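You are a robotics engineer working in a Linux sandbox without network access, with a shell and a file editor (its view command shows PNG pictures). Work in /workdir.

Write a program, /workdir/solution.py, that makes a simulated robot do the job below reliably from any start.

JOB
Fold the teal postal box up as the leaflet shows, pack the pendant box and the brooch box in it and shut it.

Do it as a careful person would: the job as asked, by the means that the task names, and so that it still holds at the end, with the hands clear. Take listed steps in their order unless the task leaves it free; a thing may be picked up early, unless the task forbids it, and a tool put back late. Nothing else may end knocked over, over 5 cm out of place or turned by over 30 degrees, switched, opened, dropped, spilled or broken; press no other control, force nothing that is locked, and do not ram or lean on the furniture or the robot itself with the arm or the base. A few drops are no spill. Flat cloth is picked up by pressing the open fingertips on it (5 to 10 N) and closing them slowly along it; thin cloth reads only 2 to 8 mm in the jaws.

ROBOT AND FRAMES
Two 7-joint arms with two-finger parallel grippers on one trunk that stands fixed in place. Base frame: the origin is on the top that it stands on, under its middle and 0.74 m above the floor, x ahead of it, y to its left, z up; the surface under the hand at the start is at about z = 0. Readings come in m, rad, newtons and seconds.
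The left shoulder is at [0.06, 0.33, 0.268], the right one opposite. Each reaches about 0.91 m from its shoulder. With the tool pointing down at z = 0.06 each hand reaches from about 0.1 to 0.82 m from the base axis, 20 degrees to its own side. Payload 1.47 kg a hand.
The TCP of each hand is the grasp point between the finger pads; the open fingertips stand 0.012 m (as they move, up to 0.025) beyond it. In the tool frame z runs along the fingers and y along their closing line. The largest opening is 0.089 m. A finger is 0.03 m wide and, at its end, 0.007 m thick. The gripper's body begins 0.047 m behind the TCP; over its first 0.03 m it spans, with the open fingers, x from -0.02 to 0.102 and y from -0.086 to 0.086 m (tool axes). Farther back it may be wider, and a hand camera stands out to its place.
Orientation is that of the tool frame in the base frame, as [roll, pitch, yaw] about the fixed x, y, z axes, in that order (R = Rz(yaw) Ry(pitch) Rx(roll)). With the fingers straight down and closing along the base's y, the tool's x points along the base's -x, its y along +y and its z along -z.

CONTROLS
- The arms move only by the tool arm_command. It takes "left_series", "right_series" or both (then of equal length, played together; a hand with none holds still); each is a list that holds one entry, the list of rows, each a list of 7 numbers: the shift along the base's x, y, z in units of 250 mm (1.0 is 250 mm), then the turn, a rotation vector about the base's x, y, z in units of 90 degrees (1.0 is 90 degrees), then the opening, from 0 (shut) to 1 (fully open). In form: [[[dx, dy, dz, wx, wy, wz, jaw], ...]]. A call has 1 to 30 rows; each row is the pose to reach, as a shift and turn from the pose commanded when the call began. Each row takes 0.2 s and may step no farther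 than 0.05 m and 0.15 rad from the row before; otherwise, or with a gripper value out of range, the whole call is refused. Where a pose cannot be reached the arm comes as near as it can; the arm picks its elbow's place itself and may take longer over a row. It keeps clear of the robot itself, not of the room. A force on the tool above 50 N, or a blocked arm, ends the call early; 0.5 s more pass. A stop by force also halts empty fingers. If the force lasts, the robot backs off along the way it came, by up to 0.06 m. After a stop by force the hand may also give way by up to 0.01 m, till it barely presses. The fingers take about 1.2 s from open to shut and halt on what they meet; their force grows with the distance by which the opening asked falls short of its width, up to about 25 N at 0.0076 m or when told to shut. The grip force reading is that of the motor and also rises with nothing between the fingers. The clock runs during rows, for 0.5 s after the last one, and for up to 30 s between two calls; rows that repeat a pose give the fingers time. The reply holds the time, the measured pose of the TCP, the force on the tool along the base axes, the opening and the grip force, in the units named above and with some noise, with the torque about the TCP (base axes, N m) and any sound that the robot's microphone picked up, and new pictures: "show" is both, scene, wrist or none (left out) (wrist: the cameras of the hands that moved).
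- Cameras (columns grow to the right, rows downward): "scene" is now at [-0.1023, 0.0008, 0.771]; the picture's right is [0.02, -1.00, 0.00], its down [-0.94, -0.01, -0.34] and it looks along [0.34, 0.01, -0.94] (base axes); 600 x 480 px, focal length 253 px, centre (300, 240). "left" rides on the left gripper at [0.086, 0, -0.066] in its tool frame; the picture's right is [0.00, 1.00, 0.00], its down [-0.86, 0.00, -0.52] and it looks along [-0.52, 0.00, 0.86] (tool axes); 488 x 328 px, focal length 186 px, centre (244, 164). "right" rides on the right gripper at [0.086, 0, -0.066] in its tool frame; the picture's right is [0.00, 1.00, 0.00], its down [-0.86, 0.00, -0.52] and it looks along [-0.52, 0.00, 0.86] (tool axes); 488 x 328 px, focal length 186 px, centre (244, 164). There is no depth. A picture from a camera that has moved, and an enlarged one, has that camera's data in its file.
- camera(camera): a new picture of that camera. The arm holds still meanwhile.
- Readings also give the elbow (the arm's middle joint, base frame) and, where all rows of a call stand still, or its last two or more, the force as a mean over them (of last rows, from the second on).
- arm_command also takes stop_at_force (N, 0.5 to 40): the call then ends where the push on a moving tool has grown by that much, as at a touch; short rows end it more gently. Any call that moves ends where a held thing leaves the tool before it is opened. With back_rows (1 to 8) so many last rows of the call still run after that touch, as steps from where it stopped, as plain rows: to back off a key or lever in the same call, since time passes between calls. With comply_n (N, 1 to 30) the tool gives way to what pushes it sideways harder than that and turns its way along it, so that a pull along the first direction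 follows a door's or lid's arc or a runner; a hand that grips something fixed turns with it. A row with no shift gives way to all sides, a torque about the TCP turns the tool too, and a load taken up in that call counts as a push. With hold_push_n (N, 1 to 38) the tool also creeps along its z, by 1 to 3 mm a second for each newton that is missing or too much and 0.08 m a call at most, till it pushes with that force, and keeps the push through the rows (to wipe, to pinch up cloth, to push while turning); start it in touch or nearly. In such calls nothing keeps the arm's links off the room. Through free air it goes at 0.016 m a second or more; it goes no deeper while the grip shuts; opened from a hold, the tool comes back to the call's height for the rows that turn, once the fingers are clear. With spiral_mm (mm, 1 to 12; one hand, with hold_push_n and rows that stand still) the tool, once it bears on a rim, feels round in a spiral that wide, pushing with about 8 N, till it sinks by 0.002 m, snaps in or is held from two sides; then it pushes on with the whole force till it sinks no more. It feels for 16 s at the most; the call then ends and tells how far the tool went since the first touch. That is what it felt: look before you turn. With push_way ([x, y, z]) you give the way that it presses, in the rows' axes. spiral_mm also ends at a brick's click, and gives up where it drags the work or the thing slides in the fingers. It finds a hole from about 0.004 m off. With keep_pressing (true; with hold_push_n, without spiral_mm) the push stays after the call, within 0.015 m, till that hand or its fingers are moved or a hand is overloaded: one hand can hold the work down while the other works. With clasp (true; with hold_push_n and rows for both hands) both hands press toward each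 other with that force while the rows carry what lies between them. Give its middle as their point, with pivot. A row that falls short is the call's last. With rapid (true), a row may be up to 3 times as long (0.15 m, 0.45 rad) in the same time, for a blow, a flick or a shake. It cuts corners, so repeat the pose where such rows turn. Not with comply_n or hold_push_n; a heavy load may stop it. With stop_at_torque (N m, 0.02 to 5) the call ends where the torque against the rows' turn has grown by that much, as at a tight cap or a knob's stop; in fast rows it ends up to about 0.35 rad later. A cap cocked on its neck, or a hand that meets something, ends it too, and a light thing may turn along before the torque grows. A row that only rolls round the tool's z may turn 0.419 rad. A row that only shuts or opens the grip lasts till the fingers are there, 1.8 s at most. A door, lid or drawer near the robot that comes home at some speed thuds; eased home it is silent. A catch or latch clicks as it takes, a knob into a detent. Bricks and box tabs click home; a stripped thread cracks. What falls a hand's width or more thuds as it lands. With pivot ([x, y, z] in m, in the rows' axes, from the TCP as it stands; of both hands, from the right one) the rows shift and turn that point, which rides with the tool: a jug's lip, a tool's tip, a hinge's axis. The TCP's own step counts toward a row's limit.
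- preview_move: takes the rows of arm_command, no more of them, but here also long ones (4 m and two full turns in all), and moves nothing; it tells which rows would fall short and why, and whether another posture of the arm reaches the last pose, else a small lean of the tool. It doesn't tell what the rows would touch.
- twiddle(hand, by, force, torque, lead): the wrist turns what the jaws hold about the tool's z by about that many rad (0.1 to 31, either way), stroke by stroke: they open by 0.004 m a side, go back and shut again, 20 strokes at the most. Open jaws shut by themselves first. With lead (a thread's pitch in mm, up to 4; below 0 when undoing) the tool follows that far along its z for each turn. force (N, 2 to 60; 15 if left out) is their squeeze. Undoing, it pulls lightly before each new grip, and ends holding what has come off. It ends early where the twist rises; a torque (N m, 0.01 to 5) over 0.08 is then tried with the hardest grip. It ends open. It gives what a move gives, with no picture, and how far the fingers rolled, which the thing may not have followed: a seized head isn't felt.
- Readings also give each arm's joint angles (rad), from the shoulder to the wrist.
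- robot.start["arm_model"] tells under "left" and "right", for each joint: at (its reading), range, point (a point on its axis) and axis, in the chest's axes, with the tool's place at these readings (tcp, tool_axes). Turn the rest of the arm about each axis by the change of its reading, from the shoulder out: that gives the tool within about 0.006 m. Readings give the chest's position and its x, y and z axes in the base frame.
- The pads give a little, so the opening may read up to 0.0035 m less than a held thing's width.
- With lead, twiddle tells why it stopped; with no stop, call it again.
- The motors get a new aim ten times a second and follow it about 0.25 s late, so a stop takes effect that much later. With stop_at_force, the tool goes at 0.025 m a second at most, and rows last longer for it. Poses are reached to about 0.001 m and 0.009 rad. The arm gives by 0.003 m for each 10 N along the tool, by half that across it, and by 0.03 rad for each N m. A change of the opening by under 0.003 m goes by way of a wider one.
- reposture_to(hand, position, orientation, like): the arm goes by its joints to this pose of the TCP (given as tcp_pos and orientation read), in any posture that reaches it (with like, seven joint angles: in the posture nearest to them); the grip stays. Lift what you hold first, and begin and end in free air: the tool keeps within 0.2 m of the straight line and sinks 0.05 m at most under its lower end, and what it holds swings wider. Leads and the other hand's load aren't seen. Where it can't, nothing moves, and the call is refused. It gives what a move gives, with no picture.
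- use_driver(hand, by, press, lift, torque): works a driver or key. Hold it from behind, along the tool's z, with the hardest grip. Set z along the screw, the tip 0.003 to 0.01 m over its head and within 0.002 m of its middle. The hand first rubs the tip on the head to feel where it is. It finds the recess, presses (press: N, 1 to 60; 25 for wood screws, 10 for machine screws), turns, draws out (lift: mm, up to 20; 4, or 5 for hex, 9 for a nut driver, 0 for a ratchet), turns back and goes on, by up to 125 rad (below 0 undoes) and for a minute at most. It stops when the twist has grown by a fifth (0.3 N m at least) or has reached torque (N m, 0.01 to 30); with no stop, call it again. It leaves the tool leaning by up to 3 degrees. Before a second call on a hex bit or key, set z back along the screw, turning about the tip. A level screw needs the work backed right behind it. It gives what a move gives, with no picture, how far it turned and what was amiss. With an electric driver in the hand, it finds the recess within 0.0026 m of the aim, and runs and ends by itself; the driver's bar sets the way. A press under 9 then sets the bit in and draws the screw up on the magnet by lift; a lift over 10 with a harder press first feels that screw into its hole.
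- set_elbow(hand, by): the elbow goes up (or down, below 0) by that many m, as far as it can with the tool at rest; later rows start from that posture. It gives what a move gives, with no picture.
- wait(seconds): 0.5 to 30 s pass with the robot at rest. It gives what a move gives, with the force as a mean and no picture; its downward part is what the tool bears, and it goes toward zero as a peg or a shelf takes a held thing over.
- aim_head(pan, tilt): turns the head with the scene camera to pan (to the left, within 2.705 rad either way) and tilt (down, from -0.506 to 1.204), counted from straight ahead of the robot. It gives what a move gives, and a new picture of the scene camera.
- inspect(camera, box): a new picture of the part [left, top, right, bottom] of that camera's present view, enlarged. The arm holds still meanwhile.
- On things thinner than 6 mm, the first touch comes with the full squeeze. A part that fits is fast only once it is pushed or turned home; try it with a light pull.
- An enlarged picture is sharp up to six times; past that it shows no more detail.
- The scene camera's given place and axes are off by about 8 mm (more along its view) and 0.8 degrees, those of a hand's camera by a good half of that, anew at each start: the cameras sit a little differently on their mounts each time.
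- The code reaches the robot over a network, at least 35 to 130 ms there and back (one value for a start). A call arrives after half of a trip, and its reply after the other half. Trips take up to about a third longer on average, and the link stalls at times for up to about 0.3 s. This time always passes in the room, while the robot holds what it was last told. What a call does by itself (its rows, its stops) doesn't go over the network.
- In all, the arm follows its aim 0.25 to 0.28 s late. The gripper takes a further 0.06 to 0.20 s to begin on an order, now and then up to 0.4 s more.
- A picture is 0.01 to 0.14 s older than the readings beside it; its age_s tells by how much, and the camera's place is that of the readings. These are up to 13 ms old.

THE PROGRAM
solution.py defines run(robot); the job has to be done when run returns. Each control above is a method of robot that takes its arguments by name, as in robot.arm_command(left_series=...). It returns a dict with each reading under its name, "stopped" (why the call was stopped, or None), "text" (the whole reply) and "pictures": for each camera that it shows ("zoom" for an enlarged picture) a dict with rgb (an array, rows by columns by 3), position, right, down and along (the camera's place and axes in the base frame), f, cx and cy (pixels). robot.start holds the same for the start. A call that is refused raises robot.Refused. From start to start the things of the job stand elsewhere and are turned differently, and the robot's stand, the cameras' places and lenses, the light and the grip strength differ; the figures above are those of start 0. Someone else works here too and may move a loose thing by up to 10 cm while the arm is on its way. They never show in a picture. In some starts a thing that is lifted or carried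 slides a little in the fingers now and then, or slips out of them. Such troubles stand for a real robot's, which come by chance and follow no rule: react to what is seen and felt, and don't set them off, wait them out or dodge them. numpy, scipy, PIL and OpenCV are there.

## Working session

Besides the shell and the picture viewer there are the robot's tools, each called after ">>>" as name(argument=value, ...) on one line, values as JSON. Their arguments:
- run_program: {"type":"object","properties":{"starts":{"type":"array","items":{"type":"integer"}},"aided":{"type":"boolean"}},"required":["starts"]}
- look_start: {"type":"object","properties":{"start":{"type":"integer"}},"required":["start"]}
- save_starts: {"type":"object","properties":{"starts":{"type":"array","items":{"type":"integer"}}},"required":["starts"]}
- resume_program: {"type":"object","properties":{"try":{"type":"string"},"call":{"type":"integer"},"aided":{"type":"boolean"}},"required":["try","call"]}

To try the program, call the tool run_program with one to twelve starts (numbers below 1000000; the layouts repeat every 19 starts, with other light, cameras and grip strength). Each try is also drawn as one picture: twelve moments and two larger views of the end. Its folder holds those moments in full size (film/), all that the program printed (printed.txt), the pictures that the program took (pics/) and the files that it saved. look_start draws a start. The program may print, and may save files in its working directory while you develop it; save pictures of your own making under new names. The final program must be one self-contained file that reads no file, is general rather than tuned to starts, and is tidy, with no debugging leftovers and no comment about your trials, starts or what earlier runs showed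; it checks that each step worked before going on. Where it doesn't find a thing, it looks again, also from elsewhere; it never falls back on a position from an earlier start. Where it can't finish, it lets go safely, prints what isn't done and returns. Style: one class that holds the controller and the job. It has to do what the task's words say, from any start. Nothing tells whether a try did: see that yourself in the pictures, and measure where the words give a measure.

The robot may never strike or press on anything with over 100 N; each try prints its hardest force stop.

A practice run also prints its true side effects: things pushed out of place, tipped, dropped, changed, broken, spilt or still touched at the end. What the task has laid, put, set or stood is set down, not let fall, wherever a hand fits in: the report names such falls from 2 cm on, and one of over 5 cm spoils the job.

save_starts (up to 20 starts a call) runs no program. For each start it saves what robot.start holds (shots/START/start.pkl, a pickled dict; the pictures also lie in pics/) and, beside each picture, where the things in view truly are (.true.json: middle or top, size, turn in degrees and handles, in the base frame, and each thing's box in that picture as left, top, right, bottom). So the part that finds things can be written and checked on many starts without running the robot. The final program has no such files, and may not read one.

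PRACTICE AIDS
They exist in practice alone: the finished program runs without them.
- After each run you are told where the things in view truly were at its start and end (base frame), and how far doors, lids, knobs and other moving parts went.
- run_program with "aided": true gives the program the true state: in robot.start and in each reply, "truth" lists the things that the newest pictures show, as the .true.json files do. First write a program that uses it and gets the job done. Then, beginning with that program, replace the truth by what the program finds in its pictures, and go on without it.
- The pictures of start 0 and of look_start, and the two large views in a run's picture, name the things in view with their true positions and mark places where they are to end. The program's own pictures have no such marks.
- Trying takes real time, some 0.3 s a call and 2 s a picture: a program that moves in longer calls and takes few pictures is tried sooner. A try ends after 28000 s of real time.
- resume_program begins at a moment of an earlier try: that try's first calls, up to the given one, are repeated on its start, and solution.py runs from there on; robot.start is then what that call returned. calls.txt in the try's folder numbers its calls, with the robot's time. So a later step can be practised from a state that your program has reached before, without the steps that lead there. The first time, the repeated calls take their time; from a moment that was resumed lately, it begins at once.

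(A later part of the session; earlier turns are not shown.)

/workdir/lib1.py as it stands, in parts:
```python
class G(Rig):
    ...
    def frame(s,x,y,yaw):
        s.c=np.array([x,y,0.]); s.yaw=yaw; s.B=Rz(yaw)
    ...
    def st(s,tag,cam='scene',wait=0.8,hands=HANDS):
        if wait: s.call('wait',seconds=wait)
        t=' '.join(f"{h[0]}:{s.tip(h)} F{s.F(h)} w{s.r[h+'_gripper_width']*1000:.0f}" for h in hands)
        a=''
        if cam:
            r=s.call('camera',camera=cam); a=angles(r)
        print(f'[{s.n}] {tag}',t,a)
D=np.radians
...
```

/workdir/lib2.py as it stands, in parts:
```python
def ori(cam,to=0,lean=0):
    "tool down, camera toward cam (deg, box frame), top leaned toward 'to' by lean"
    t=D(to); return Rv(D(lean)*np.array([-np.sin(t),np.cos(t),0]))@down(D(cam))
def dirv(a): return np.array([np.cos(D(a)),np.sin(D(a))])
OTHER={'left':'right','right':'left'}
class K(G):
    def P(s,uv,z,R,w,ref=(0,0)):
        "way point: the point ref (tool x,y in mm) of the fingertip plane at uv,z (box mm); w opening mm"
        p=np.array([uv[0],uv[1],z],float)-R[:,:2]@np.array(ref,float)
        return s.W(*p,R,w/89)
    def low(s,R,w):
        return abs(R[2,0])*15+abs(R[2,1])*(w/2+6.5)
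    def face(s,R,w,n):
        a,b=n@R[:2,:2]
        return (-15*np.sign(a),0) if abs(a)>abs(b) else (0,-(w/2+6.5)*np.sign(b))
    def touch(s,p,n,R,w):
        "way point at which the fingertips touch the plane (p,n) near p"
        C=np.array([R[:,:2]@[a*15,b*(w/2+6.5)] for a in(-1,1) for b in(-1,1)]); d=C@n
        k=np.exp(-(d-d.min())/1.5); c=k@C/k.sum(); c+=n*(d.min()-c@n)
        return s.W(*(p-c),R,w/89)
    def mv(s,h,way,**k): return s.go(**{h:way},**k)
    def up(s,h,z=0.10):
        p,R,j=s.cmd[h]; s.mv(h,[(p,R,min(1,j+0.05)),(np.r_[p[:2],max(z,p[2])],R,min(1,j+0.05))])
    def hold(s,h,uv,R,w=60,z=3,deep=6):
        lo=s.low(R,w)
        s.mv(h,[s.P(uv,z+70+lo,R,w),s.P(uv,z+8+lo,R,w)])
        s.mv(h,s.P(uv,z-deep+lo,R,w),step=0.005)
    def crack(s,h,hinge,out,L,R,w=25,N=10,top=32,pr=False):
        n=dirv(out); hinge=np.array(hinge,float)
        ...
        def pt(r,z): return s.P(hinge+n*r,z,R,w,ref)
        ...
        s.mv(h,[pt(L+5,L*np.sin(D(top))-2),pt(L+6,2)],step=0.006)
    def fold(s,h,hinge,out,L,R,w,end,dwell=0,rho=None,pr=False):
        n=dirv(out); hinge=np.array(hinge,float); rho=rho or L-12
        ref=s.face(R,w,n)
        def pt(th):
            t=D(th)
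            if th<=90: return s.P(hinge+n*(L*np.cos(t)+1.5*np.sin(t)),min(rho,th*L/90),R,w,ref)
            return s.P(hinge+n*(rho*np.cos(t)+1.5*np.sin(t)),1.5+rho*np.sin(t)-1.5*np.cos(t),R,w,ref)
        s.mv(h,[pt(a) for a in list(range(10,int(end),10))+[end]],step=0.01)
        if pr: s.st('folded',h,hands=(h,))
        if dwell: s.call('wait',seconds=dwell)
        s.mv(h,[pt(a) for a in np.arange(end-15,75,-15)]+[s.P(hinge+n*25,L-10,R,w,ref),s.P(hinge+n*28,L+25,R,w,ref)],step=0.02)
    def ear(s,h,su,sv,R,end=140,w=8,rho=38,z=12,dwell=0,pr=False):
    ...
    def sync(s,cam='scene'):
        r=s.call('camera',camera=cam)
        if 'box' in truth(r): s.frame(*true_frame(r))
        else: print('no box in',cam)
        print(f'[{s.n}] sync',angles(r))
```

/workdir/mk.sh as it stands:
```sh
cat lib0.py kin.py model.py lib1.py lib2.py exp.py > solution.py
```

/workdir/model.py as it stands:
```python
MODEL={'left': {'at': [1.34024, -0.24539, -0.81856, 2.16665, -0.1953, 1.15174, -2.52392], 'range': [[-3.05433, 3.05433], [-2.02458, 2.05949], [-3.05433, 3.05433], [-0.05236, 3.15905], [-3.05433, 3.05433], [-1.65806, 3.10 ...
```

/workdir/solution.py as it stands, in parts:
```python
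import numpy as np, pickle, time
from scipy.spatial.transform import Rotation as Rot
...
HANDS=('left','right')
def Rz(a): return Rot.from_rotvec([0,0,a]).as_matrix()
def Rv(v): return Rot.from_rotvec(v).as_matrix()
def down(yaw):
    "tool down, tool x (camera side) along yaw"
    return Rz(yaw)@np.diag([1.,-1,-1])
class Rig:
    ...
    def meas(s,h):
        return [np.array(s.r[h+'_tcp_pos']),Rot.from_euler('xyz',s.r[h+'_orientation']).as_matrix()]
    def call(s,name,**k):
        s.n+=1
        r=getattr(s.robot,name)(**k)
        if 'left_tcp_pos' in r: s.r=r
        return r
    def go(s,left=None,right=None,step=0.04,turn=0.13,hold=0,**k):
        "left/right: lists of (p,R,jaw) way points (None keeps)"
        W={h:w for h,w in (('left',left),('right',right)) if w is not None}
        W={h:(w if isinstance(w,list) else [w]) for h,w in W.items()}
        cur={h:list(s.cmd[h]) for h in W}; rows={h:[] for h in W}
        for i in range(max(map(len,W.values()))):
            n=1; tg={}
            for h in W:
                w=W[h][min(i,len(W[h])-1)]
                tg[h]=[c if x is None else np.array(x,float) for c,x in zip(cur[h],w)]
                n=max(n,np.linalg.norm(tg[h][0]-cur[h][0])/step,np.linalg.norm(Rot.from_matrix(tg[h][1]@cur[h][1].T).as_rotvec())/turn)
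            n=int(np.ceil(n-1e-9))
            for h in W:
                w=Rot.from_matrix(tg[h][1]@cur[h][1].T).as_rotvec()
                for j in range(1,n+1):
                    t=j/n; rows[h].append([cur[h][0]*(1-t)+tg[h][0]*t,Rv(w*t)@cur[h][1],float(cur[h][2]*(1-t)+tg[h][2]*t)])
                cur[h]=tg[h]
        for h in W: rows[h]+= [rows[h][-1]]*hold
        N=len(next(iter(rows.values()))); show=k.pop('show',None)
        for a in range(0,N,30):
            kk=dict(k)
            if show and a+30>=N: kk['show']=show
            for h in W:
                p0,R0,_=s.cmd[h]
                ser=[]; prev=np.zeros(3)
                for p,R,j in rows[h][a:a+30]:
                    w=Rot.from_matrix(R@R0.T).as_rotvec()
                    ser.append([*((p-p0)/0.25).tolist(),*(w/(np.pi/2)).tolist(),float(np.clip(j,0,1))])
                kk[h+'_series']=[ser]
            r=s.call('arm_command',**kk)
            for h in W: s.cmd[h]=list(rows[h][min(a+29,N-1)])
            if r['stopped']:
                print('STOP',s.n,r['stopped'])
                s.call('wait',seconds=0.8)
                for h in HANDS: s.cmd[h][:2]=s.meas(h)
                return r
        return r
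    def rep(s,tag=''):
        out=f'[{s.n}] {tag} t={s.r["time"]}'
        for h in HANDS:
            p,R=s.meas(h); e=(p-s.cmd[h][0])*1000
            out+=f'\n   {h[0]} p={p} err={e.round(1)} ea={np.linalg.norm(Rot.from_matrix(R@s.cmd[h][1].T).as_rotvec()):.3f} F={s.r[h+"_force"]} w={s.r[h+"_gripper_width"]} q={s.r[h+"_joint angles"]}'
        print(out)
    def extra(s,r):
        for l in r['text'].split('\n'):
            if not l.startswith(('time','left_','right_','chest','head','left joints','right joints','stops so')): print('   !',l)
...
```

>>> resume_program(try="013_start18", call=79, aided=true)

```text
start 18: the program ran to its end; ended at 194 s after 43 calls; force stops 0; side effects: postal is still touched; postal inner is still touched; picture: runs/016_start18/film.png
truly, at the start (base frame, m): teal postal box middle [0.188, -0.045, 0.002], turned 101.0 degrees; pendant box middle [0.24, -0.261, 0.009], turned -153.0 degrees; teal postal box inside top [0.186, -0.045, 0.003], turned 101.0 degrees; brooch box middle [0.301, 0.28, 0.009], turned 22.0 degrees; teal postal box left front ear middle [0.297, -0.135, 0.002], turned to -0.0 degrees (shut 90.0, open 0.0); teal postal box inner wall middle [0.324, -0.018, 0.002], turned to -0.0 degrees (shut 90.0, open 0.0); teal postal box right front ear middle [0.255, 0.079, 0.002], turned to -0.0 degrees (shut 90.0, open 0.0); teal postal box wall top middle [0.299, -0.023, 0.002], turned to -0.0 degrees (shut 90.0, open 0.0); teal postal box front wall middle [0.273, -0.028, 0.002], turned to -0.0 degrees (shut 90.0, open 0.0); teal postal box left side middle [0.209, -0.152, 0.002], turned to 0.0 degrees (shut 90.0, open 0.0); teal postal box right side middle [0.167, 0.062, 0.002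], turned to 0.0 degrees (shut 90.0, open 0.0); teal postal box left back ear middle [0.125, -0.169, 0.002], turned to 0.0 degrees (shut 90.0, open 0.0); teal postal box back wall middle [0.103, -0.062, 0.002], turned to -0.0 degrees (shut 90.0, open 0.0); teal postal box right back ear middle [0.082, 0.045, 0.002], turned to 0.0 degrees (shut 90.0, open 0.0)
truly, at the end (base frame, m): teal postal box middle [0.291, -0.025, 0.001], turned 103.0 degrees; pendant box middle [0.24, -0.261, 0.009], turned -153.0 degrees; teal postal box inside top [0.29, -0.025, 0.003], turned 103.0 degrees; brooch box middle [0.301, 0.28, 0.009], turned 22.0 degrees; teal postal box inner wall middle [0.397, -0.002, 0.044], turned to 3.6 degrees (shut 90.0, open 0.0); teal postal box back wall middle [0.207, -0.044, 0.002], turned to 0.1 degrees (shut 90.0, open 0.0); teal postal box wall top middle [0.396, -0.002, 0.018], turned to 69.3 degrees (shut 90.0, open 0.0); teal postal box right back ear middle [0.214, 0.025, 0.028], turned to 80.4 degrees (shut 90.0, open 0.0); teal postal box left back ear middle [0.239, -0.104, 0.027], turned to 72.9 degrees (shut 90.0, open 0.0); teal postal box front wall middle [0.375, -0.006, 0.008], turned to 16.9 degrees (shut 90.0, open 0.0); teal postal box left side middle [0.311, -0.112, 0.024], turned to 82.6 degrees (shut 90.0, open 0.0); teal postal box right side middle [0.272, 0.063, 0.024], turned to 80.2 degrees (shut 90.0, open 0.0); teal postal box right front ear middle [0.341, 0.05, 0.029], turned to 81.3 degrees (shut 90.0, open 0.0); teal postal box left front ear middle [0.371, -0.071, 0.027], turned to 75.9 degrees (shut 90.0, open 0.0); teal postal box lid middle [0.127, -0.062, 0.002], turned to -0.1 degrees (shut 90.0, open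 0.0); teal postal box left lid wing middle [0.146, -0.158, 0.002], turned to 0.3 degrees (shut 90.0, open 0.0)
truly, parts that move: teal postal box left front ear turns from 90 (shut) to 0 (open) degrees: -0 at the start, -0 to 110.7 on the way, 75.9 at the end; teal postal box inner wall turns from 90 (shut) to 0 (open) degrees: -0 at the start, -0 to 14 on the way, 3.6 at the end; teal postal box right front ear turns from 90 (shut) to 0 (open) degrees: -0 at the start, -0 to 111.2 on the way, 81.3 at the end; teal postal box wall top turns from 90 (shut) to 0 (open) degrees: -0 at the start, -0 to 94.7 on the way, 69.3 at the end; teal postal box front wall turns from 90 (shut) to 0 (open) degrees: -0 at the start, -0 to 93.5 on the way, 16.9 at the end; teal postal box left side turns from 90 (shut) to 0 (open) degrees: 0 at the start, 0 to 89.8 on the way, 82.6 at the end; teal postal box right side turns from 90 (shut) to 0 (open) degrees: 0 at the start, 0 to 90.9 on the way, 80.2 at the end; teal postal box left back ear turns from 90 (shut) to 0 (open) degrees: 0 at the start, 0 to 72.9 on the way, 72.9 at the end
[1] sync lbe=73, lfe=76, ls=81, rbe=80, rfe=81, rs=76 | 292 -23 2 y103 t0
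[  -1.  -179.9    0.2] [-0.   0.4 -0.5]
[  -0.4 -173.7    0.7] [-0.7 -5.2  0.4] [ 3.9  0.  17.9]
[15] 12 r:[  -1.1 -164.5   37.6] F[-0.3 -5.6  0.5] w25 fw=15, iw=9, wt=10 | 291 -24 1 y102 t0
[17] 16 r:[  -1.  -158.5   46.1] F[-1.5 -6.1  1.1] w25 fw=18, iw=12, wt=14 | 291 -25 1 y102 t0
[19] 20 r:[  -0.7 -150.2   53.6] F[-0.5 -5.9  3.3] w25 fw=20, iw=14, wt=22 | 291 -25 1 y102 t0
[21] 25 r:[  -0.5 -136.2   58.5] F[-0.5 -3.9  1.7] w25 fw=18, wt=42 | 291 -25 1 y103 t0
[23] 30 r:[  -0.2 -120.    59.4] F[-1.1 -2.6  1.4] w25 wt=63 | 291 -25 1 y103 t0
[25] 45 50 r:[   0.  -110.9   63.2] F[-0.2 -2.4  0.4] w25 fw=28, iw=10 | 291 -25 1 y103 t0
[27] 60 45 r:[ -0.2 -95.5  69.7] F[ 0.2 -2.3 -1.5] w25 fw=41 | 291 -25 1 y103 t0
[29] 75 40 r:[  0.5 -77.6  73.5] F[-0.6 -1.4  1.1] w25 fw=54, lfe=79, ls=78, wt=61 | 291 -25 1 y103 t0
[31] 90 40 r:[  0.5 -58.   70.1] F[ 0.6 -1.4 -0.2] w25 fw=68, lfe=83, wt=63 | 291 -25 1 y103 t0
[33] 90 60 r:[  0.5 -46.3  65.1] F[-0.9 -0.3  1.9] w25 fw=76, lfe=90, rfe=92, wt=65 | 291 -25 1 y103 t0
[35] 90 80 r:[  0.6 -19.7  66.4] F[-0.6 -5.3  3.5] w25 fw=94, iw=8, lfe=109, ls=80, rfe=109, rs=79, wt=57 | 291 -25 1 y103 t0
[37] 88 100 r:[  0.6 -17.9  58.6] F[-0.9  0.1  9.4] w25 fw=92, iw=12, lfe=111, ls=85, rfe=111, rs=84, wt=71 | 291 -25 1 y103 t0
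[39] 80 120 r:[  0.6 -22.1  49.2] F[-2.6  3.4  4.8] w25 fw=86, lfe=89, ls=89, rfe=95, rs=91, wt=94 | 291 -25 1 y103 t0
[43] rel l:[-1.8 25.9  8.8] F[ 3.1  1.9 17. ] w37 r:[   0.4 -119.5   59.2] F[-1.4 -0.4  2.3] w25 fw=17, iw=4, lfe=76, ls=83, rfe=81, rs=80, wt=69 | 291 -25 1 y103 t0
```

```bash
cd /workdir && cat > exp.py <<'EOF'
def jaws(g,A,B,cam):
    "pad tip edges at A (outer) and B (inner), given as (s,z)"
    A=np.array(A,float); B=np.array(B,float); d=B-A; w=np.hypot(*d); lam=np.degrees(np.arctan2(d[1],-d[0])); m=(A+B)/2
    return g.P((0,-64-m[0]),m[1],ori(cam,270,lam),w)
def inner(th,wt,iw,rho):
    return np.array([0,1.5])+45.2*dirv(th)+6.5*dirv(th+wt)+rho*dirv(th+wt+iw)+1.5*dirv(th+wt+iw-90)
def run(robot):
    g=K(robot); g.sync('left'); h,o='right','left'
    g.cmd[o][0][2]-=0.006
    g.mv(h,g.P((0,-190),75,ori(270,270,25),25)); g.st('free',o,hands=(h,))
    cam=180
    def A(th,r): return np.array([0,1.5])+r*dirv(th)+1.5*dirv(th-90)
    a,b=A(87,27),inner(87,60,5,33)
    g.mv(h,[jaws(g,a+[100,20],b+[100,20],cam),jaws(g,a+[85,3],b+[85,3],cam)]); g.rep()
    g.mv(h,jaws(g,a+[30,4],b+[30,4],cam),step=0.006); g.st('half',o,hands=(h,),wait=0)
    for th,r,wt,iw in ((87,27,60,5),(87,24,75,8),(87,22,90,10),(88,20,90,25),(88,18,90,45),(89,16,90,60),(90,14,90,72),(90,13,90,80),(90,13,90,86)):
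        g.mv(h,jaws(g,A(th,r),inner(th,wt,iw,33),cam),step=0.004,turn=0.06,hold=2); g.extra(g.r)
        g.st(f'{wt} {iw} g{g.r[h+"_finger_force"]}',o,hands=(h,),wait=0)
    g.mv(h,g.P((0,-60.8),13,ori(cam),0),step=0.004,hold=5); g.extra(g.r)
    g.st(f'shut g{g.r[h+"_finger_force"]}',o)
    g.mv(h,g.P((0,-60.8),13,ori(cam),30),step=0.004,hold=3); g.extra(g.r)
    g.st('open',o)
EOF
sh mk.sh; tail -2 runs/016_start18/calls.txt | cut -c1-150
```

```text
121 193.6 s wait
122 193.7 s camera
```

>>> resume_program(try="016_start18", call=122, aided=true)

```text
start 18: the program ran to its end; ended at 228 s after 33 calls; force stops 0; side effects: postal is still touched; postal inner is still touched; picture: runs/017_start18/film.png
truly, at the start (base frame, m): teal postal box middle [0.188, -0.045, 0.002], turned 101.0 degrees; pendant box middle [0.24, -0.261, 0.009], turned -153.0 degrees; teal postal box inside top [0.186, -0.045, 0.003], turned 101.0 degrees; brooch box middle [0.301, 0.28, 0.009], turned 22.0 degrees; teal postal box left front ear middle [0.297, -0.135, 0.002], turned to -0.0 degrees (shut 90.0, open 0.0); teal postal box inner wall middle [0.324, -0.018, 0.002], turned to -0.0 degrees (shut 90.0, open 0.0); teal postal box right front ear middle [0.255, 0.079, 0.002], turned to -0.0 degrees (shut 90.0, open 0.0); teal postal box wall top middle [0.299, -0.023, 0.002], turned to -0.0 degrees (shut 90.0, open 0.0); teal postal box front wall middle [0.273, -0.028, 0.002], turned to -0.0 degrees (shut 90.0, open 0.0); teal postal box left side middle [0.209, -0.152, 0.002], turned to 0.0 degrees (shut 90.0, open 0.0); teal postal box right side middle [0.167, 0.062, 0.002], turned to 0.0 degrees (shut 90.0, open 0.0); teal postal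 box left back ear middle [0.125, -0.169, 0.002], turned to 0.0 degrees (shut 90.0, open 0.0); teal postal box back wall middle [0.103, -0.062, 0.002], turned to -0.0 degrees (shut 90.0, open 0.0); teal postal box right back ear middle [0.082, 0.045, 0.002], turned to 0.0 degrees (shut 90.0, open 0.0)
truly, at the end (base frame, m): teal postal box middle [0.299, -0.023, 0.002], turned 103.0 degrees; pendant box middle [0.24, -0.261, 0.009], turned -153.0 degrees; teal postal box inside top [0.297, -0.024, 0.003], turned 103.0 degrees; brooch box middle [0.301, 0.28, 0.009], turned 22.0 degrees; teal postal box inner wall middle [0.345, -0.013, 0.028], turned to 67.5 degrees (shut 90.0, open 0.0); teal postal box wall top middle [0.359, -0.009, 0.047], turned to 83.6 degrees (shut 90.0, open 0.0); teal postal box front wall middle [0.362, -0.009, 0.024], turned to 87.8 degrees (shut 90.0, open 0.0); teal postal box back wall middle [0.214, -0.043, 0.002], turned to 0.0 degrees (shut 90.0, open 0.0); teal postal box left front ear middle [0.371, -0.066, 0.025], turned to 89.4 degrees (shut 90.0, open 0.0); teal postal box right back ear middle [0.221, 0.022, 0.025], turned to 80.3 degrees (shut 90.0, open 0.0); teal postal box left back ear middle [0.247, -0.1, 0.025], turned to 72.8 degrees (shut 90.0, open 0.0); teal postal box left side middle [0.319, -0.108, 0.024], turned to 88.6 degrees (shut 90.0, open 0.0); teal postal box right side middle [0.279, 0.061, 0.024], turned to 88.6 degrees (shut 90.0, open 0.0); teal postal box lid middle [0.135, -0.062, 0.002], turned to -0.0 degrees (shut 90.0, open 0.0); teal postal box left lid wing middle [0.155, -0.158, 0.002], turned to 0.3 degrees (shut 90.0, open 0.0); teal postal box right lid wing middle [0.11, 0.034, 0.002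], turned to 0.2 degrees (shut 90.0, open 0.0)
truly, parts that move: teal postal box left front ear turns from 90 (shut) to 0 (open) degrees: -0 at the start, -0 to 110.9 on the way, 89.4 at the end; teal postal box inner wall turns from 90 (shut) to 0 (open) degrees: -0 at the start, -0 to 78.8 on the way, 67.5 at the end; teal postal box right front ear turns from 90 (shut) to 0 (open) degrees: -0 at the start, -0 to 111.3 on the way, 89.4 at the end; teal postal box wall top turns from 90 (shut) to 0 (open) degrees: -0 at the start, -0 to 97.7 on the way, 83.6 at the end; teal postal box front wall turns from 90 (shut) to 0 (open) degrees: -0 at the start, -0 to 93.4 on the way, 87.8 at the end; teal postal box left side turns from 90 (shut) to 0 (open) degrees: 0 at the start, 0 to 90.1 on the way, 88.6 at the end; teal postal box right side turns from 90 (shut) to 0 (open) degrees: 0 at the start, 0 to 90.9 on the way, 88.6 at the end; teal postal box left back ear turns from 90 (shut) to 0 (open) degrees: 0 at the start, 0 to 72.9 on the way, 72.8 at the end
[1] sync fw=16, iw=4, lbe=73, lfe=76, ls=83, rbe=80, rfe=81, rs=80, wt=68 | 291 -25 1 y103 t0
[4] free r:[  -0.9 -190.    74.9] F[0.3 0.4 0.2] w25 fw=32, iw=1, wt=54 | 291 -25 1 y103 t0
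[5]  t=198.1
   l p=[ 0.2575 -0.0335  0.0308] err=[0.1 0.  6. ] ea=0.001 F=[-2.3, 2.7, 16.9] w=0.0369 q=[0.906, 0.23, 0.304, 2.442, -0.942, 0.635, -0.901]
   r p=[0.4374 0.0098 0.0678] err=[-1.5  0.6  2.3] ea=0.005 F=[0.0, 0.0, 0.3] w=0.0518 q=[0.641, 1.051, -0.096, 0.981, 0.347, 1.918, 1.874]
[7] half r:[ -0.1 -80.1  52.8] F[-0.3 -0.2 -0.7] w52 fw=62, lfe=82, ls=78, wt=65 | 291 -25 1 y103 t0
[9] 60 5 g1.9 r:[ -0.4 -50.6  48.5] F[ 0.4 -3.7 -0.1] w52 fw=83, iw=3, lfe=96, rfe=95 | 291 -25 1 y103 t0
[11] 75 8 g1.1 r:[ -0.4 -47.2  41.6] F[-0.9 -0.3  2. ] w50 fw=86, iw=6, lfe=103, ls=83, rfe=102, rs=83, wt=74 | 291 -25 1 y103 t0
[13] 90 10 g3.3 r:[ -0.6 -46.4  35.6] F[-0.2 -1.3  0.2] w46 iw=8, lfe=92, ls=89, rfe=96, rs=89, wt=90 | 291 -25 1 y103 t0
STOP 14 stopped in row 5 (right hand): the held thing left the tool; the commanded pose is now the measured one
[16] 90 25 g1.9 r:[ -0.3 -49.1  33.9] F[0.1 1.6 2.8] w54 iw=9, lfe=89, rfe=89, wt=94 | 291 -25 2 y103 t0
STOP 17 stopped in row 4 (right hand): the held thing left the tool; the commanded pose is now the measured one
[19] 90 45 g3.6 r:[  0.2 -51.6  26.9] F[0.6 1.3 3. ] w33 iw=28, wt=97 | 293 -26 2 y103 t0
[21] 90 60 g0.9 r:[ -0.3 -51.9  19. ] F[1.2 1.4 3.2] w26 fw=88, iw=50 | 291 -26 2 y103 t0
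[23] 90 72 g3.5 r:[ -0.4 -54.7  17.4] F[-0.8  1.   5.6] w21 iw=60 | 291 -26 2 y103 t0
[25] 90 80 g15.9 r:[  0.  -55.9  17.2] F[-0.3  4.4  8.9] w21 iw=62 | 292 -26 2 y103 t0
[27] 90 86 g26.9 r:[  0.7 -56.6  17.6] F[-1.2  6.2 12. ] w21 fw=90, iw=69, wt=90 | 292 -25 2 y103 t0
[30] shut g21.2 l:[-1.2 25.3  9.6] F[0.  0.6 0.3] w36 r:[  1.  -61.4  17.8] F[-1.4  3.2 13.8] w18 fw=89, iw=79, wt=85 | 296 -24 2 y103 t0
[33] open l:[-1.2 25.2  9.6] F[-0.  -0.2  0.6] w36 r:[ -0.1 -60.   12.9] F[-0.   0.8  1.5] w31 iw=68 | 299 -23 2 y103 t0
```

```bash
cd /workdir && ls runs/017_start18/pics | grep png | tr '\n' ' '; cd runs/017_start18/pics; python3 - <<'EOF'
from PIL import Image
import glob
f=sorted(glob.glob('*_left.png'))
f=[f[i] for i in (3,5,-5,-3,-2,-1)]
W=Image.new('RGB',(1464,984))
for i,x in enumerate(f):
    W.paste(Image.open(x).crop((122,60,366,224)).resize((732,492),Image.LANCZOS).resize((732,492)).crop((0,0,732,492)).resize((732,492)) if 0 else Image.open(x),((i%3)*488,(i//3)*328))
W.crop((0,0,1464,656)).save('/workdir/pics/a.png')
EOF
```

```text
152_left.png 153_left.png 156_left.png 160_left.png 162_left.png 164_left.png 166_left.png 169_left.png 173_left.png 175_left.png 177_left.png 179_left.png 181_left.png 185_left.png 188_left.png 
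```

View /workdir/pics/a.png

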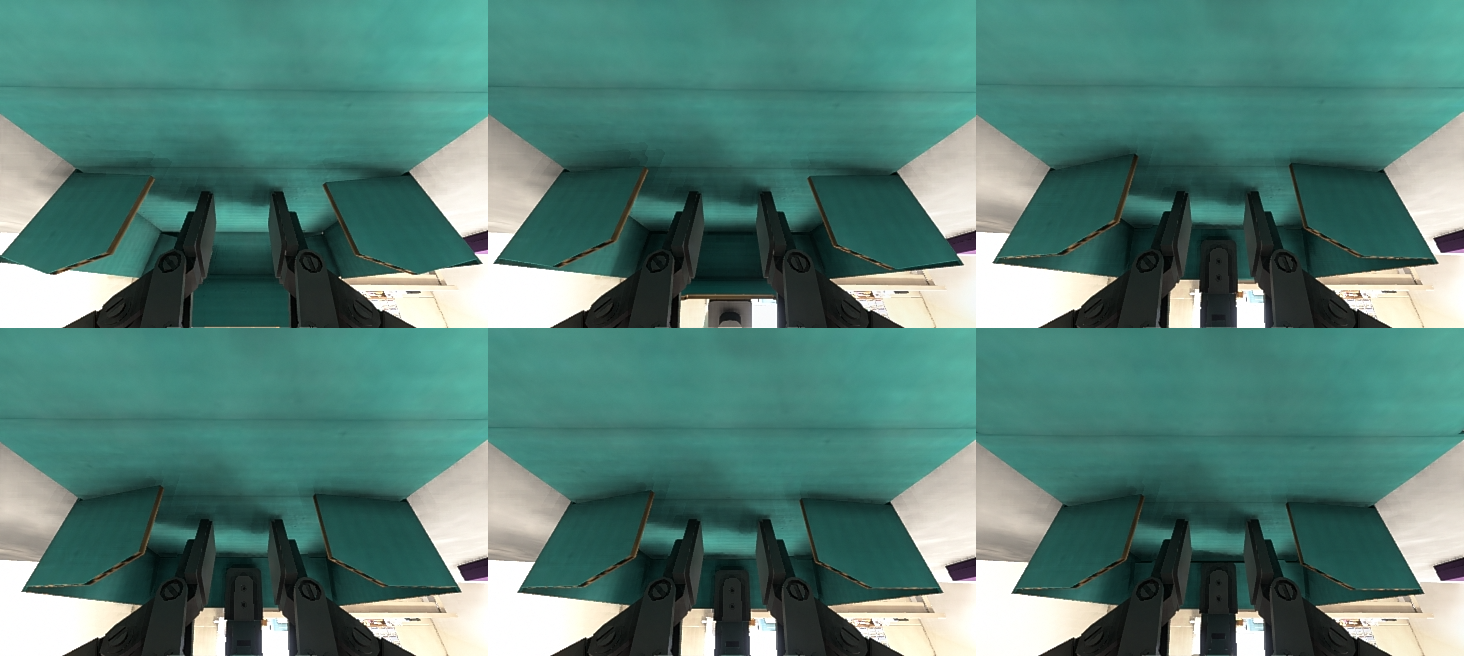

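```bash
cd /workdir
python3 - <<'EOF'
s=open('lib0.py').read()
a=s.index("        N=len(next(iter"); b=s.index("    def rep(")
s=s[:a]+'''        for h in W:
            j=s.cmd[h][2]; rows[h]=[list(x) for x in rows[h]]
            for i,x in enumerate(rows[h]):
                run=x[2]
                if abs(x[2]-j)>=0.04 and not 0<abs(rows[h][-1][2]-x[2])<0.04: j=x[2]
                x[2]=j
        N=len(next(iter(rows.values()))); show=k.pop('show',None); a=0; again=0
        while a<N:
            kk=dict(k); b=min(N,a+30)
            if show and b==N: kk['show']=show
            for h in rows:
                p0,R0,_=s.cmd[h]
                kk[h+'_series']=[[[*((p-p0)/0.25).tolist(),*(Rot.from_matrix(R@R0.T).as_rotvec()/(np.pi/2)).tolist(),float(np.clip(j,0,1))] for p,R,j in rows[h][a:b]]]
            r=s.call('arm_command',**kk)
            if not r['stopped']:
                for h in rows: s.cmd[h]=list(rows[h][b-1])
                a=b; continue
            print('STOP',s.n,r['stopped'][:70])
            want={h:list(s.cmd[h]) for h in HANDS}
            i=min(b-1,a+max(0,int(re.search(r'row (\\d+)',r['stopped']).group(1))-1))
            s.call('wait',seconds=0.6)
            for h in HANDS: s.cmd[h][:2]=s.meas(h)
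            if 'held thing' not in r['stopped'] or again>3: return r
            again+=1
            for h in rows: s.cmd[h][2]=rows[h][i][2]
            s.go(**{h:tuple(rows[h][i] if h in rows else want[h]) for h in HANDS},step=0.01)
            a=i+1
        return r
'''+s[b:]
s=s.replace("import numpy as np, pickle, time","import numpy as np, pickle, time, re")
open('lib0.py','w').write(s)
EOF
cat > exp.py <<'EOF'
def run(robot):
    g=K(robot); g.sync('left'); h,o='right','left'
    g.cmd[o][0][2]-=0.006
    g.mv(h,g.P((0,-190),75,ori(270,270,25),25))
    cam=180
    def J(s,z,lam,w): return g.P((0,-64-s),z,ori(cam,270,lam),w,(0,(w/2)*np.sign(ori(cam)[:2,1]@dirv(270))))
    g.mv(h,[J(110,55,40,42),J(90,36,40,42)])
    g.mv(h,J(2.5,36,40,42),step=0.006); g.st('in',o,hands=(h,),wait=0)
    g.mv(h,J(2.5,24,35,42),step=0.004,turn=0.06); g.st('a90',o,hands=(h,),wait=0)
    g.mv(h,[J(2,26,18,38),J(2,24,0,30)],step=0.004,turn=0.06); g.st('lam0',o,hands=(h,),wait=0)
    g.mv(h,J(2,6,0,30),step=0.004,turn=0.06); g.st('down',o,hands=(h,),wait=0)
    g.up(o,0.06)
    g.mv(h,[g.P((0,-57),6,ori(cam),18),g.P((0,-60),7,ori(cam),0)],step=0.002,hold=5); g.extra(g.r)
    g.st(f'shut g{g.r[h+"_finger_force"]} {g.r[h+"_gripper_width"]}',o); g.extra(g.r)
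    g.mv(h,g.P((0,-60),7,ori(cam),40),step=0.004,hold=3); g.extra(g.r)
    g.st('open',o)
    g.mv(h,g.P((0,-60),110,ori(cam),40)); g.mv(o,g.P((0,60),90,ori(90,90,25),89)); g.call('inspect',camera=o,box=[122,120,366,284]); g.st('end',o)
EOF
sh mk.sh
```

```text
(no output)
```

>>> resume_program(try="016_start18", call=122, aided=true)

```text
start 18: the program ran to its end; ended at 228 s after 29 calls; force stops 0; side effects: none; picture: runs/018_start18/film.png
truly, at the start (base frame, m): teal postal box middle [0.188, -0.045, 0.002], turned 101.0 degrees; pendant box middle [0.24, -0.261, 0.009], turned -153.0 degrees; teal postal box inside top [0.186, -0.045, 0.003], turned 101.0 degrees; brooch box middle [0.301, 0.28, 0.009], turned 22.0 degrees; teal postal box left front ear middle [0.297, -0.135, 0.002], turned to -0.0 degrees (shut 90.0, open 0.0); teal postal box inner wall middle [0.324, -0.018, 0.002], turned to -0.0 degrees (shut 90.0, open 0.0); teal postal box right front ear middle [0.255, 0.079, 0.002], turned to -0.0 degrees (shut 90.0, open 0.0); teal postal box wall top middle [0.299, -0.023, 0.002], turned to -0.0 degrees (shut 90.0, open 0.0); teal postal box front wall middle [0.273, -0.028, 0.002], turned to -0.0 degrees (shut 90.0, open 0.0); teal postal box left side middle [0.209, -0.152, 0.002], turned to 0.0 degrees (shut 90.0, open 0.0); teal postal box right side middle [0.167, 0.062, 0.002], turned to 0.0 degrees (shut 90.0, open 0.0); teal postal box left back ear middle [0.125, -0.169, 0.002], turned to 0.0 degrees (shut 90.0, open 0.0); teal postal box back wall middle [0.103, -0.062, 0.002], turned to -0.0 degrees (shut 90.0, open 0.0); teal postal box right back ear middle [0.082, 0.045, 0.002], turned to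 0.0 degrees (shut 90.0, open 0.0)
truly, at the end (base frame, m): teal postal box middle [0.292, -0.025, 0.002], turned 103.0 degrees; pendant box middle [0.24, -0.261, 0.009], turned -153.0 degrees; teal postal box inside top [0.291, -0.026, 0.003], turned 103.0 degrees; brooch box middle [0.301, 0.28, 0.009], turned 22.0 degrees; teal postal box wall top middle [0.352, -0.012, 0.047], turned to 77.0 degrees (shut 90.0, open 0.0); teal postal box right back ear middle [0.215, 0.021, 0.025], turned to 80.1 degrees (shut 90.0, open 0.0); teal postal box left back ear middle [0.24, -0.102, 0.025], turned to 72.6 degrees (shut 90.0, open 0.0); teal postal box back wall middle [0.208, -0.045, 0.002], turned to -0.1 degrees (shut 90.0, open 0.0); teal postal box inner wall middle [0.348, -0.013, 0.026], turned to 101.9 degrees (shut 90.0, open 0.0); teal postal box front wall middle [0.355, -0.011, 0.024], turned to 89.5 degrees (shut 90.0, open 0.0); teal postal box right front ear middle [0.339, 0.045, 0.025], turned to 89.6 degrees (shut 90.0, open 0.0); teal postal box left front ear middle [0.365, -0.069, 0.025], turned to 89.6 degrees (shut 90.0, open 0.0); teal postal box right side middle [0.273, 0.06, 0.024], turned to 88.5 degrees (shut 90.0, open 0.0); teal postal box left side middle [0.312, -0.11, 0.024], turned to 88.5 degrees (shut 90.0, open 0.0); teal postal box lid middle [0.128, -0.063, 0.002], turned to 0.1 degrees (shut 90.0, open 0.0); teal postal box right lid wing middle [0.104, 0.033, 0.002], turned to 0.2 degrees (shut 90.0, open 0.0)
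truly, parts that move: teal postal box left front ear turns from 90 (shut) to 0 (open) degrees: -0 at the start, -0 to 101.6 on the way, 89.6 at the end; teal postal box inner wall turns from 90 (shut) to 0 (open) degrees: -0 at the start, -0 to 108.2 on the way, 101.9 at the end; teal postal box right front ear turns from 90 (shut) to 0 (open) degrees: -0 at the start, -0 to 102.1 on the way, 89.6 at the end; teal postal box wall top turns from 90 (shut) to 0 (open) degrees: -0 at the start, -0 to 97.7 on the way, 77 at the end; teal postal box front wall turns from 90 (shut) to 0 (open) degrees: -0 at the start, -0 to 90.5 on the way, 89.5 at the end; teal postal box left side turns from 90 (shut) to 0 (open) degrees: 0 at the start, 0 to 90 on the way, 88.5 at the end; teal postal box right side turns from 90 (shut) to 0 (open) degrees: 0 at the start, 0 to 90.6 on the way, 88.5 at the end; teal postal box left back ear turns from 90 (shut) to 0 (open) degrees: 0 at the start, 0 to 72.9 on the way, 72.6 at the end
[1] sync fw=16, iw=4, lbe=73, lfe=76, ls=83, rbe=80, rfe=81, rs=80, wt=68 | 291 -25 1 y103 t0
[5] in r:[  0.4 -51.3  50.3] F[-0.2 -3.4  2.4] w42 fw=86, lfe=100, ls=79, rfe=99, wt=66 | 291 -25 1 y103 t0
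[7] a90 r:[  0.7 -48.8  39. ] F[ 1.8 -1.6  2.1] w43 fw=87, iw=7, lfe=102, ls=86, rfe=102, rs=86, wt=81 | 291 -25 1 y103 t0
STOP 8 stopped in row 11 (right hand): the held thing left the tool; the comm
[11] lam0 r:[  0.7 -51.9  26.4] F[-0.9 -1.1  3.5] w31 fw=90, iw=35, lfe=90, ls=90, rfe=90, rs=90, wt=97 | 293 -25 1 y103 t0
STOP 12 stopped in row 5 (right hand): the held thing left the tool; the comma
STOP 14 stopped in row 2 (right hand): the held thing left the tool; the comma
[17] down r:[  0.4 -52.8   8. ] F[ 1.2 -4.4  1. ] w32 iw=77, ls=87, rs=87, wt=71 | 295 -24 1 y103 t0
[21] shut g21.8 0.0094 l:[ 0.8 24.3 37.4] F[ 0.3  0.4 -0.7] w41 r:[ -0.3 -61.    6.2] F[-0.3 -0.   0.2] w9 iw=108 | 292 -26 4 y103 t0
[24] open l:[ 0.8 24.3 37.4] F[-0.4  0.4 -0.2] w41 r:[  0.2 -60.5   7.5] F[0.3 0.2 0.7] w40 iw=102, wt=77 | 292 -25 2 y103 t0
[29] end l:[ 2.2 58.7 88.8] F[-0.1  0.5 -0.2] w89 r:[ -0.2 -61.8 111.6] F[ 0.2  1.  -0.3] w40  | 292 -25 2 y103 t0
```

```bash
cd /workdir && ls runs/018_start18/pics | grep png | tr '\n' ' '; cp runs/018_start18/pics/*zoom.png pics/a.png
```

```text
153_left.png 154_left.png 158_left.png 160_left.png 165_left.png 171_left.png 176_left.png 179_left.png 182_zoom.png 184_left.png 
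```

View /workdir/pics/a.png

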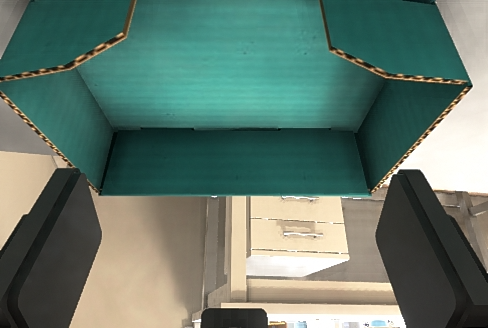

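```bash
cd /workdir && python3 -c "
exec(open('model.py').read()); print(MODEL['left']['range']); print(MODEL['right']['range'])" && python3 - <<'EOF'
s=open('lib2.py').read()
s=s.replace("""        s.mv(h,s.P(uv,z-deep+lo,R,w),step=0.005)
""","""        s.mv(h,s.P(uv,z+1+lo,R,w),step=0.005)
        s.press(h)
    def press(s,h,N=18):
        s.mv(h,(None,None,None),hold=5,hold_push_n=N,keep_pressing=True,push_way=[0,0,-1]); s.pressing=h
""")
s=s.replace("""        p,R,j=s.cmd[h]; s.mv(h,[(p,R,min(1,j+0.05)),(np.r_[p[:2],max(z,p[2])],R,min(1,j+0.05))])""","""        p,R,j=s.cmd[h]; s.mv(h,[(p,R,min(1,j+0.05)),(np.r_[p[:2],max(z,p[2])],R,min(1,j+0.05))],hold=2)
        if s.pressing==h:
            s.pressing=None; e=s.meas(h)[0]-s.cmd[h][0]; print('  up err',(e*1000).round(1)); s.cmd[h][0]=s.cmd[h][0]+e""")
s=s.replace("class K(G):","class K(G):\n    pressing=None")
s=s.replace("""            return s.P(hinge+n*(rho*np.cos(t)+1.5*np.sin(t)),1.5+rho*np.sin(t)-1.5*np.cos(t),R,w,ref)""","""            return s.touch(np.r_[hinge+n*(rho*np.cos(t)+1.5*np.sin(t)),1.5+rho*np.sin(t)-1.5*np.cos(t)],np.r_[n*np.sin(t),-np.cos(t)],Rv(D(lean*min(1,(th-90)/30))*np.array([-n[1],n[0],0]))@R,w)""").replace("rho=None,pr=False","rho=None,lean=0,pr=False")
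s=s.replace("""        s.mv(h,[pt(a) for a in np.arange(end-15,75,-15)]+[s.P(hinge+n*25,L-10,R,w,ref),""","""        s.mv(h,[pt(a) for a in np.arange(end-15,75,-15)]+[s.P(hinge+n*25,L-10,R,w,ref),""")
s+='''    def carry(s,h,poses,**k):
        "move the gripped box through poses (x,y,yaw deg)"
        p,R,j=s.cmd[h]; pb=s.B.T@(p-s.c); Rb=s.B.T@R; way=[]
        cur=np.array([s.c[0],s.c[1],np.degrees(s.yaw)])
        for t in poses:
            t=np.array(t,float); n=int(max(1,abs(t[2]-cur[2])/7))
            for i in range(1,n+1):
                x=cur+(t-cur)*i/n; B=Rz(D(x[2])); way.append((np.r_[x[:2],0]+B@pb,B@Rb,j))
            cur=t
        s.mv(h,way,step=0.02,**k); s.frame(cur[0],cur[1],D(cur[2]))
'''
open('lib2.py','w').write(s)
s=open('lib0.py').read()
s=s.replace("""            for h in HANDS: s.cmd[h][:2]=s.meas(h)
            if 'held""","""            for h in HANDS:
                if h!=s.pressing: s.cmd[h][:2]=s.meas(h)
            print('    ',s.r['left_force'],s.r['right_force'])
            if 'held""").replace("want[h]) for h in HANDS}","want[h]) for h in HANDS if h!=s.pressing}")
open('lib0.py','w').write(s)
EOF
cat > exp.py <<'EOF'
def run(robot):
    g=K(robot); g.sync('left'); h,o='right','left'
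    g.cmd[o][0][2]-=0.006
    g.mv(h,g.P((0,-190),75,ori(270,270,25),25))
    g.mv(o,(g.cmd[o][0]+[0,0,0.007],None,None)); g.press(o); g.st('kp',None)
    cam=0
    def J(s,z,lam,w): return g.P((0,-64-s),z,ori(cam,270,lam),w,(0,(w/2)*np.sign(ori(cam)[:2,1]@dirv(270))))
    g.mv(h,[J(110,55,40,42),J(90,36,40,42)])
    g.mv(h,J(3.5,36,40,42),step=0.006)
    g.mv(h,J(3.5,24,35,42),step=0.004,turn=0.06)
    g.mv(h,[J(2,26,18,38),J(2,24,0,30)],step=0.004,turn=0.06); g.st('lam0',o,wait=0)
    g.mv(h,J(2,6,0,30),step=0.004,turn=0.06); g.st('down',o,wait=0)
    g.up(o,0.06)
    g.mv(h,[g.P((0,-57),6,ori(cam),18),g.P((0,-60),7,ori(cam),0)],step=0.002,hold=5); g.extra(g.r)
    g.st(f'shut g{g.r[h+"_finger_force"]} {g.r[h+"_gripper_width"]}',o); g.extra(g.r)
    g.mv(h,g.P((0,-60.5),7,ori(cam),30),hold=1)
    g.mv(h,[g.P((0,-60.5),56,ori(cam),30),g.P((0,-51.5),56,ori(cam),4)],hold=2)
    for z in (49,47,45,43):
        g.mv(h,g.P((0,-51.5),z,ori(cam),4),step=0.003,hold=2); g.extra(g.r); g.st(f'seat {z}',o,wait=0,hands=(h,))
    g.mv(h,[g.P((0,-51.5),56,ori(cam),10),g.P((0,-60.5),56,ori(cam),35),g.P((0,-60.5),20,ori(cam),35)]); g.sync(o)
    g.mv(h,g.P((0,-60.5),20,ori(cam),0),hold=3)
    g.mv(o,(np.array([0.25,0.22,0.16]),down(D(150)),25/89))
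    g.carry(h,[(0.33,-0.04,103),(0.33,-0.06,50),(0.30,-0.08,0)])
    g.mv(h,g.P((0,-60.5),20,ori(cam),35),hold=1); g.up(h,0.12)
    g.mv(o,g.P((-80,170),100,ori(180),25)); g.mv(h,g.P((100,170),100,ori(0),25)); g.sync('right'); g.rep()
EOF
sh mk.sh
```

```text
[[-3.05433, 3.05433], [-2.02458, 2.05949], [-3.05433, 3.05433], [-0.05236, 3.15905], [-3.05433, 3.05433], [-1.65806, 3.10669], [-3.05433, 3.05433]]
[[-3.05433, 3.05433], [-2.02458, 2.05949], [-3.05433, 3.05433], [-0.05236, 3.15905], [-3.05433, 3.05433], [-1.65806, 3.10669], [-3.05433, 3.05433]]
```

>>> resume_program(try="016_start18", call=122, aided=true)

```text
start 18: the program ran to its end; ended at 249 s after 41 calls; force stops 0; side effects: none; picture: runs/019_start18/film.png
truly, at the start (base frame, m): teal postal box middle [0.188, -0.045, 0.002], turned 101.0 degrees; pendant box middle [0.24, -0.261, 0.009], turned -153.0 degrees; teal postal box inside top [0.186, -0.045, 0.003], turned 101.0 degrees; brooch box middle [0.301, 0.28, 0.009], turned 22.0 degrees; teal postal box left front ear middle [0.297, -0.135, 0.002], turned to -0.0 degrees (shut 90.0, open 0.0); teal postal box inner wall middle [0.324, -0.018, 0.002], turned to -0.0 degrees (shut 90.0, open 0.0); teal postal box right front ear middle [0.255, 0.079, 0.002], turned to -0.0 degrees (shut 90.0, open 0.0); teal postal box wall top middle [0.299, -0.023, 0.002], turned to -0.0 degrees (shut 90.0, open 0.0); teal postal box front wall middle [0.273, -0.028, 0.002], turned to -0.0 degrees (shut 90.0, open 0.0); teal postal box left side middle [0.209, -0.152, 0.002], turned to 0.0 degrees (shut 90.0, open 0.0); teal postal box right side middle [0.167, 0.062, 0.002], turned to 0.0 degrees (shut 90.0, open 0.0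); teal postal box left back ear middle [0.125, -0.169, 0.002], turned to 0.0 degrees (shut 90.0, open 0.0); teal postal box back wall middle [0.103, -0.062, 0.002], turned to -0.0 degrees (shut 90.0, open 0.0); teal postal box right back ear middle [0.082, 0.045, 0.002], turned to 0.0 degrees (shut 90.0, open 0.0)
truly, at the end (base frame, m): teal postal box middle [0.299, -0.079, 0.002], turned 0.0 degrees; pendant box middle [0.24, -0.261, 0.009], turned -153.0 degrees; teal postal box inside top [0.299, -0.078, 0.003], turned 0.0 degrees; brooch box middle [0.301, 0.28, 0.009], turned 22.0 degrees; teal postal box right lid wing middle [0.397, 0.092, 0.002], turned to 0.2 degrees (shut 90.0, open 0.0); teal postal box left lid wing middle [0.2, 0.091, 0.002], turned to 0.3 degrees (shut 90.0, open 0.0); teal postal box left back ear middle [0.236, -0.011, 0.025], turned to 72.7 degrees (shut 90.0, open 0.0); teal postal box lid middle [0.299, 0.089, 0.002], turned to 0.2 degrees (shut 90.0, open 0.0); teal postal box right back ear middle [0.361, -0.014, 0.025], turned to 80.2 degrees (shut 90.0, open 0.0); teal postal box lid flap middle [0.298, 0.166, 0.002], turned to -0.0 degrees (shut 90.0, open 0.0); teal postal box back wall middle [0.299, 0.007, 0.002], turned to -0.2 degrees (shut 90.0, open 0.0); teal postal box left side middle [0.212, -0.08, 0.024], turned to 88.7 degrees (shut 90.0, open 0.0); teal postal box right side middle [0.386, -0.079, 0.024], turned to 88.7 degrees (shut 90.0, open 0.0); teal postal box left front ear middle [0.241, -0.14, 0.025], turned to 89.6 degrees (shut 90.0, open 0.0); teal postal box wall top middle [0.299, -0.14, 0.047], turned to 80.9 degrees (shut 90.0, open 0.0); teal postal box right front ear middle [0.358, -0.14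, 0.025], turned to 89.6 degrees (shut 90.0, open 0.0)
truly, parts that move: teal postal box left front ear turns from 90 (shut) to 0 (open) degrees: -0 at the start, -0 to 99 on the way, 89.6 at the end; teal postal box inner wall turns from 90 (shut) to 0 (open) degrees: -0 at the start, -0 to 108.5 on the way, 98.1 at the end; teal postal box right front ear turns from 90 (shut) to 0 (open) degrees: -0 at the start, -0 to 99.3 on the way, 89.6 at the end; teal postal box wall top turns from 90 (shut) to 0 (open) degrees: -0 at the start, -0 to 97.7 on the way, 80.9 at the end; teal postal box front wall turns from 90 (shut) to 0 (open) degrees: -0 at the start, -0 to 89.9 on the way, 89.4 at the end; teal postal box left side turns from 90 (shut) to 0 (open) degrees: 0 at the start, 0 to 90 on the way, 88.7 at the end; teal postal box right side turns from 90 (shut) to 0 (open) degrees: 0 at the start, 0 to 90 on the way, 88.7 at the end; teal postal box left back ear turns from 90 (shut) to 0 (open) degrees: 0 at the start, 0 to 72.9 on the way, 72.7 at the end
[1] sync fw=16, iw=4, lbe=73, lfe=76, ls=83, rbe=80, rfe=81, rs=80, wt=68 | 291 -25 1 y103 t0
[5] kp l:[ 0.2 24.3  9.2] F[ 2.7  0.7 17. ] w37 r:[  -0.7 -190.3   74.6] F[0.7 0.2 0.1] w25 
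[10] lam0 l:[-0.1 24.3  9.1] F[ 4.   1.  18.1] w37 r:[ -0.5 -51.   26.2] F[-0.7  0.5  5. ] w31 fw=89, iw=35, lfe=90, ls=90, rfe=90, rs=90, wt=98 | 292 -25 1 y103 t0
STOP 11 stopped in row 3 (right hand): the held thing left the tool; the comma
     [-1.3, 3.0, 19.4] [-1.1, -0.4, 0.3]
STOP 13 stopped in row 1 (right hand): the held thing left the tool; the comma
     [-2.0, 2.9, 19.5] [-0.7, -1.1, 1.5]
[17] down l:[-0.3 24.3  9.1] F[ 3.4  1.9 19.1] w37 r:[ -0.1 -51.    5.8] F[1.2 0.7 0.8] w30 iw=54 | 292 -25 1 y103 t0
  up err [ 0.1  3.9 -8.6]
[21] shut g19.2 0.0095 l:[ 3.1 24.  29.8] F[-0.9 -0.1  0.4] w42 r:[ -0.4 -60.4   5.9] F[-0.5  0.  -0.4] w10 iw=108, ls=88, rs=88, wt=72 | 291 -26 2 y103 t0
[25] seat 49 r:[ -0.9 -52.9  49.3] F[-0.3 -0.8 -0.5] w5 iw=102, wt=77 | 292 -25 2 y103 t0
   ! heard: click, click
[27] seat 47 r:[ -0.3 -53.9  48.9] F[-0.6  0.   2.6] w5 iw=98, wt=81 | 292 -25 2 y103 t0
[29] seat 45 r:[ -0.1 -55.   48.7] F[-2.5  1.1  6.8] w5  | 292 -25 2 y103 t0
[31] seat 43 r:[ -0.2 -56.2  48.1] F[-0.7 -0.5  9.9] w5  | 292 -25 2 y103 t0
[33] sync  | 292 -25 2 y103 t0
[41] sync  | 299 -79 2 y0 t0
[41]  t=249.2
   l p=[0.2202 0.089  0.1244] err=[ 0.2 -1.  -0.5] ea=0.004 F=[-1.3, -0.4, 0.5] w=0.0254 q=[1.066, -0.478, -0.086, 2.813, -0.058, 0.803, -2.114]
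   r p=[0.4002 0.0919 0.1241] err=[ 0.2  1.9 -0.8] ea=0.003 F=[0.4, -0.2, 0.1] w=0.0256 q=[0.44, 0.398, 0.501, 1.888, -0.236, 0.916, 1.052]
```

```bash
cd /workdir
cp exp.py exp_front.py; cat > exp.py <<'EOF'
def run(robot):
    g=K(robot); g.sync('right')
    for h,su,end in (('right',1,165),('left',-1,175)):
        o=OTHER[h]; out=90-90*su
        g.hold(o,(-40*su,172),ori(out+180,out+180,12))
        g.crack(h,(82*su,181),out,36.5,ori(out),pr=True)
        g.fold(h,(82*su,181),out,36.5,ori(out),25,end,dwell=0,lean=10,pr=True)
        g.st('wing',h)
        g.up(o)
        if su==1: g.go(right=g.P((70,172),90,ori(0),25),left=g.P((-140,181),90,ori(180),25))
    g.go(right=g.P((40,60),110,ori(-40),25),left=g.P((-60,240),110,ori(140),25))
    g.go(right=g.P((0,120),100,ori(-85),25),left=g.P((0,286),100,ori(90),25))
    h,o='left','right'
    g.hold(o,(0,145),ori(-90,-90,22))
    g.crack(h,(0,227),90,37,ori(90),pr=True)
    g.fold(h,(0,227),90,37,ori(90),25,178,dwell=10,lean=20,pr=True)
    g.st('flap',h); g.up(o); g.sync(h); g.rep()
EOF
sh mk.sh
```

```text
(no output)
```

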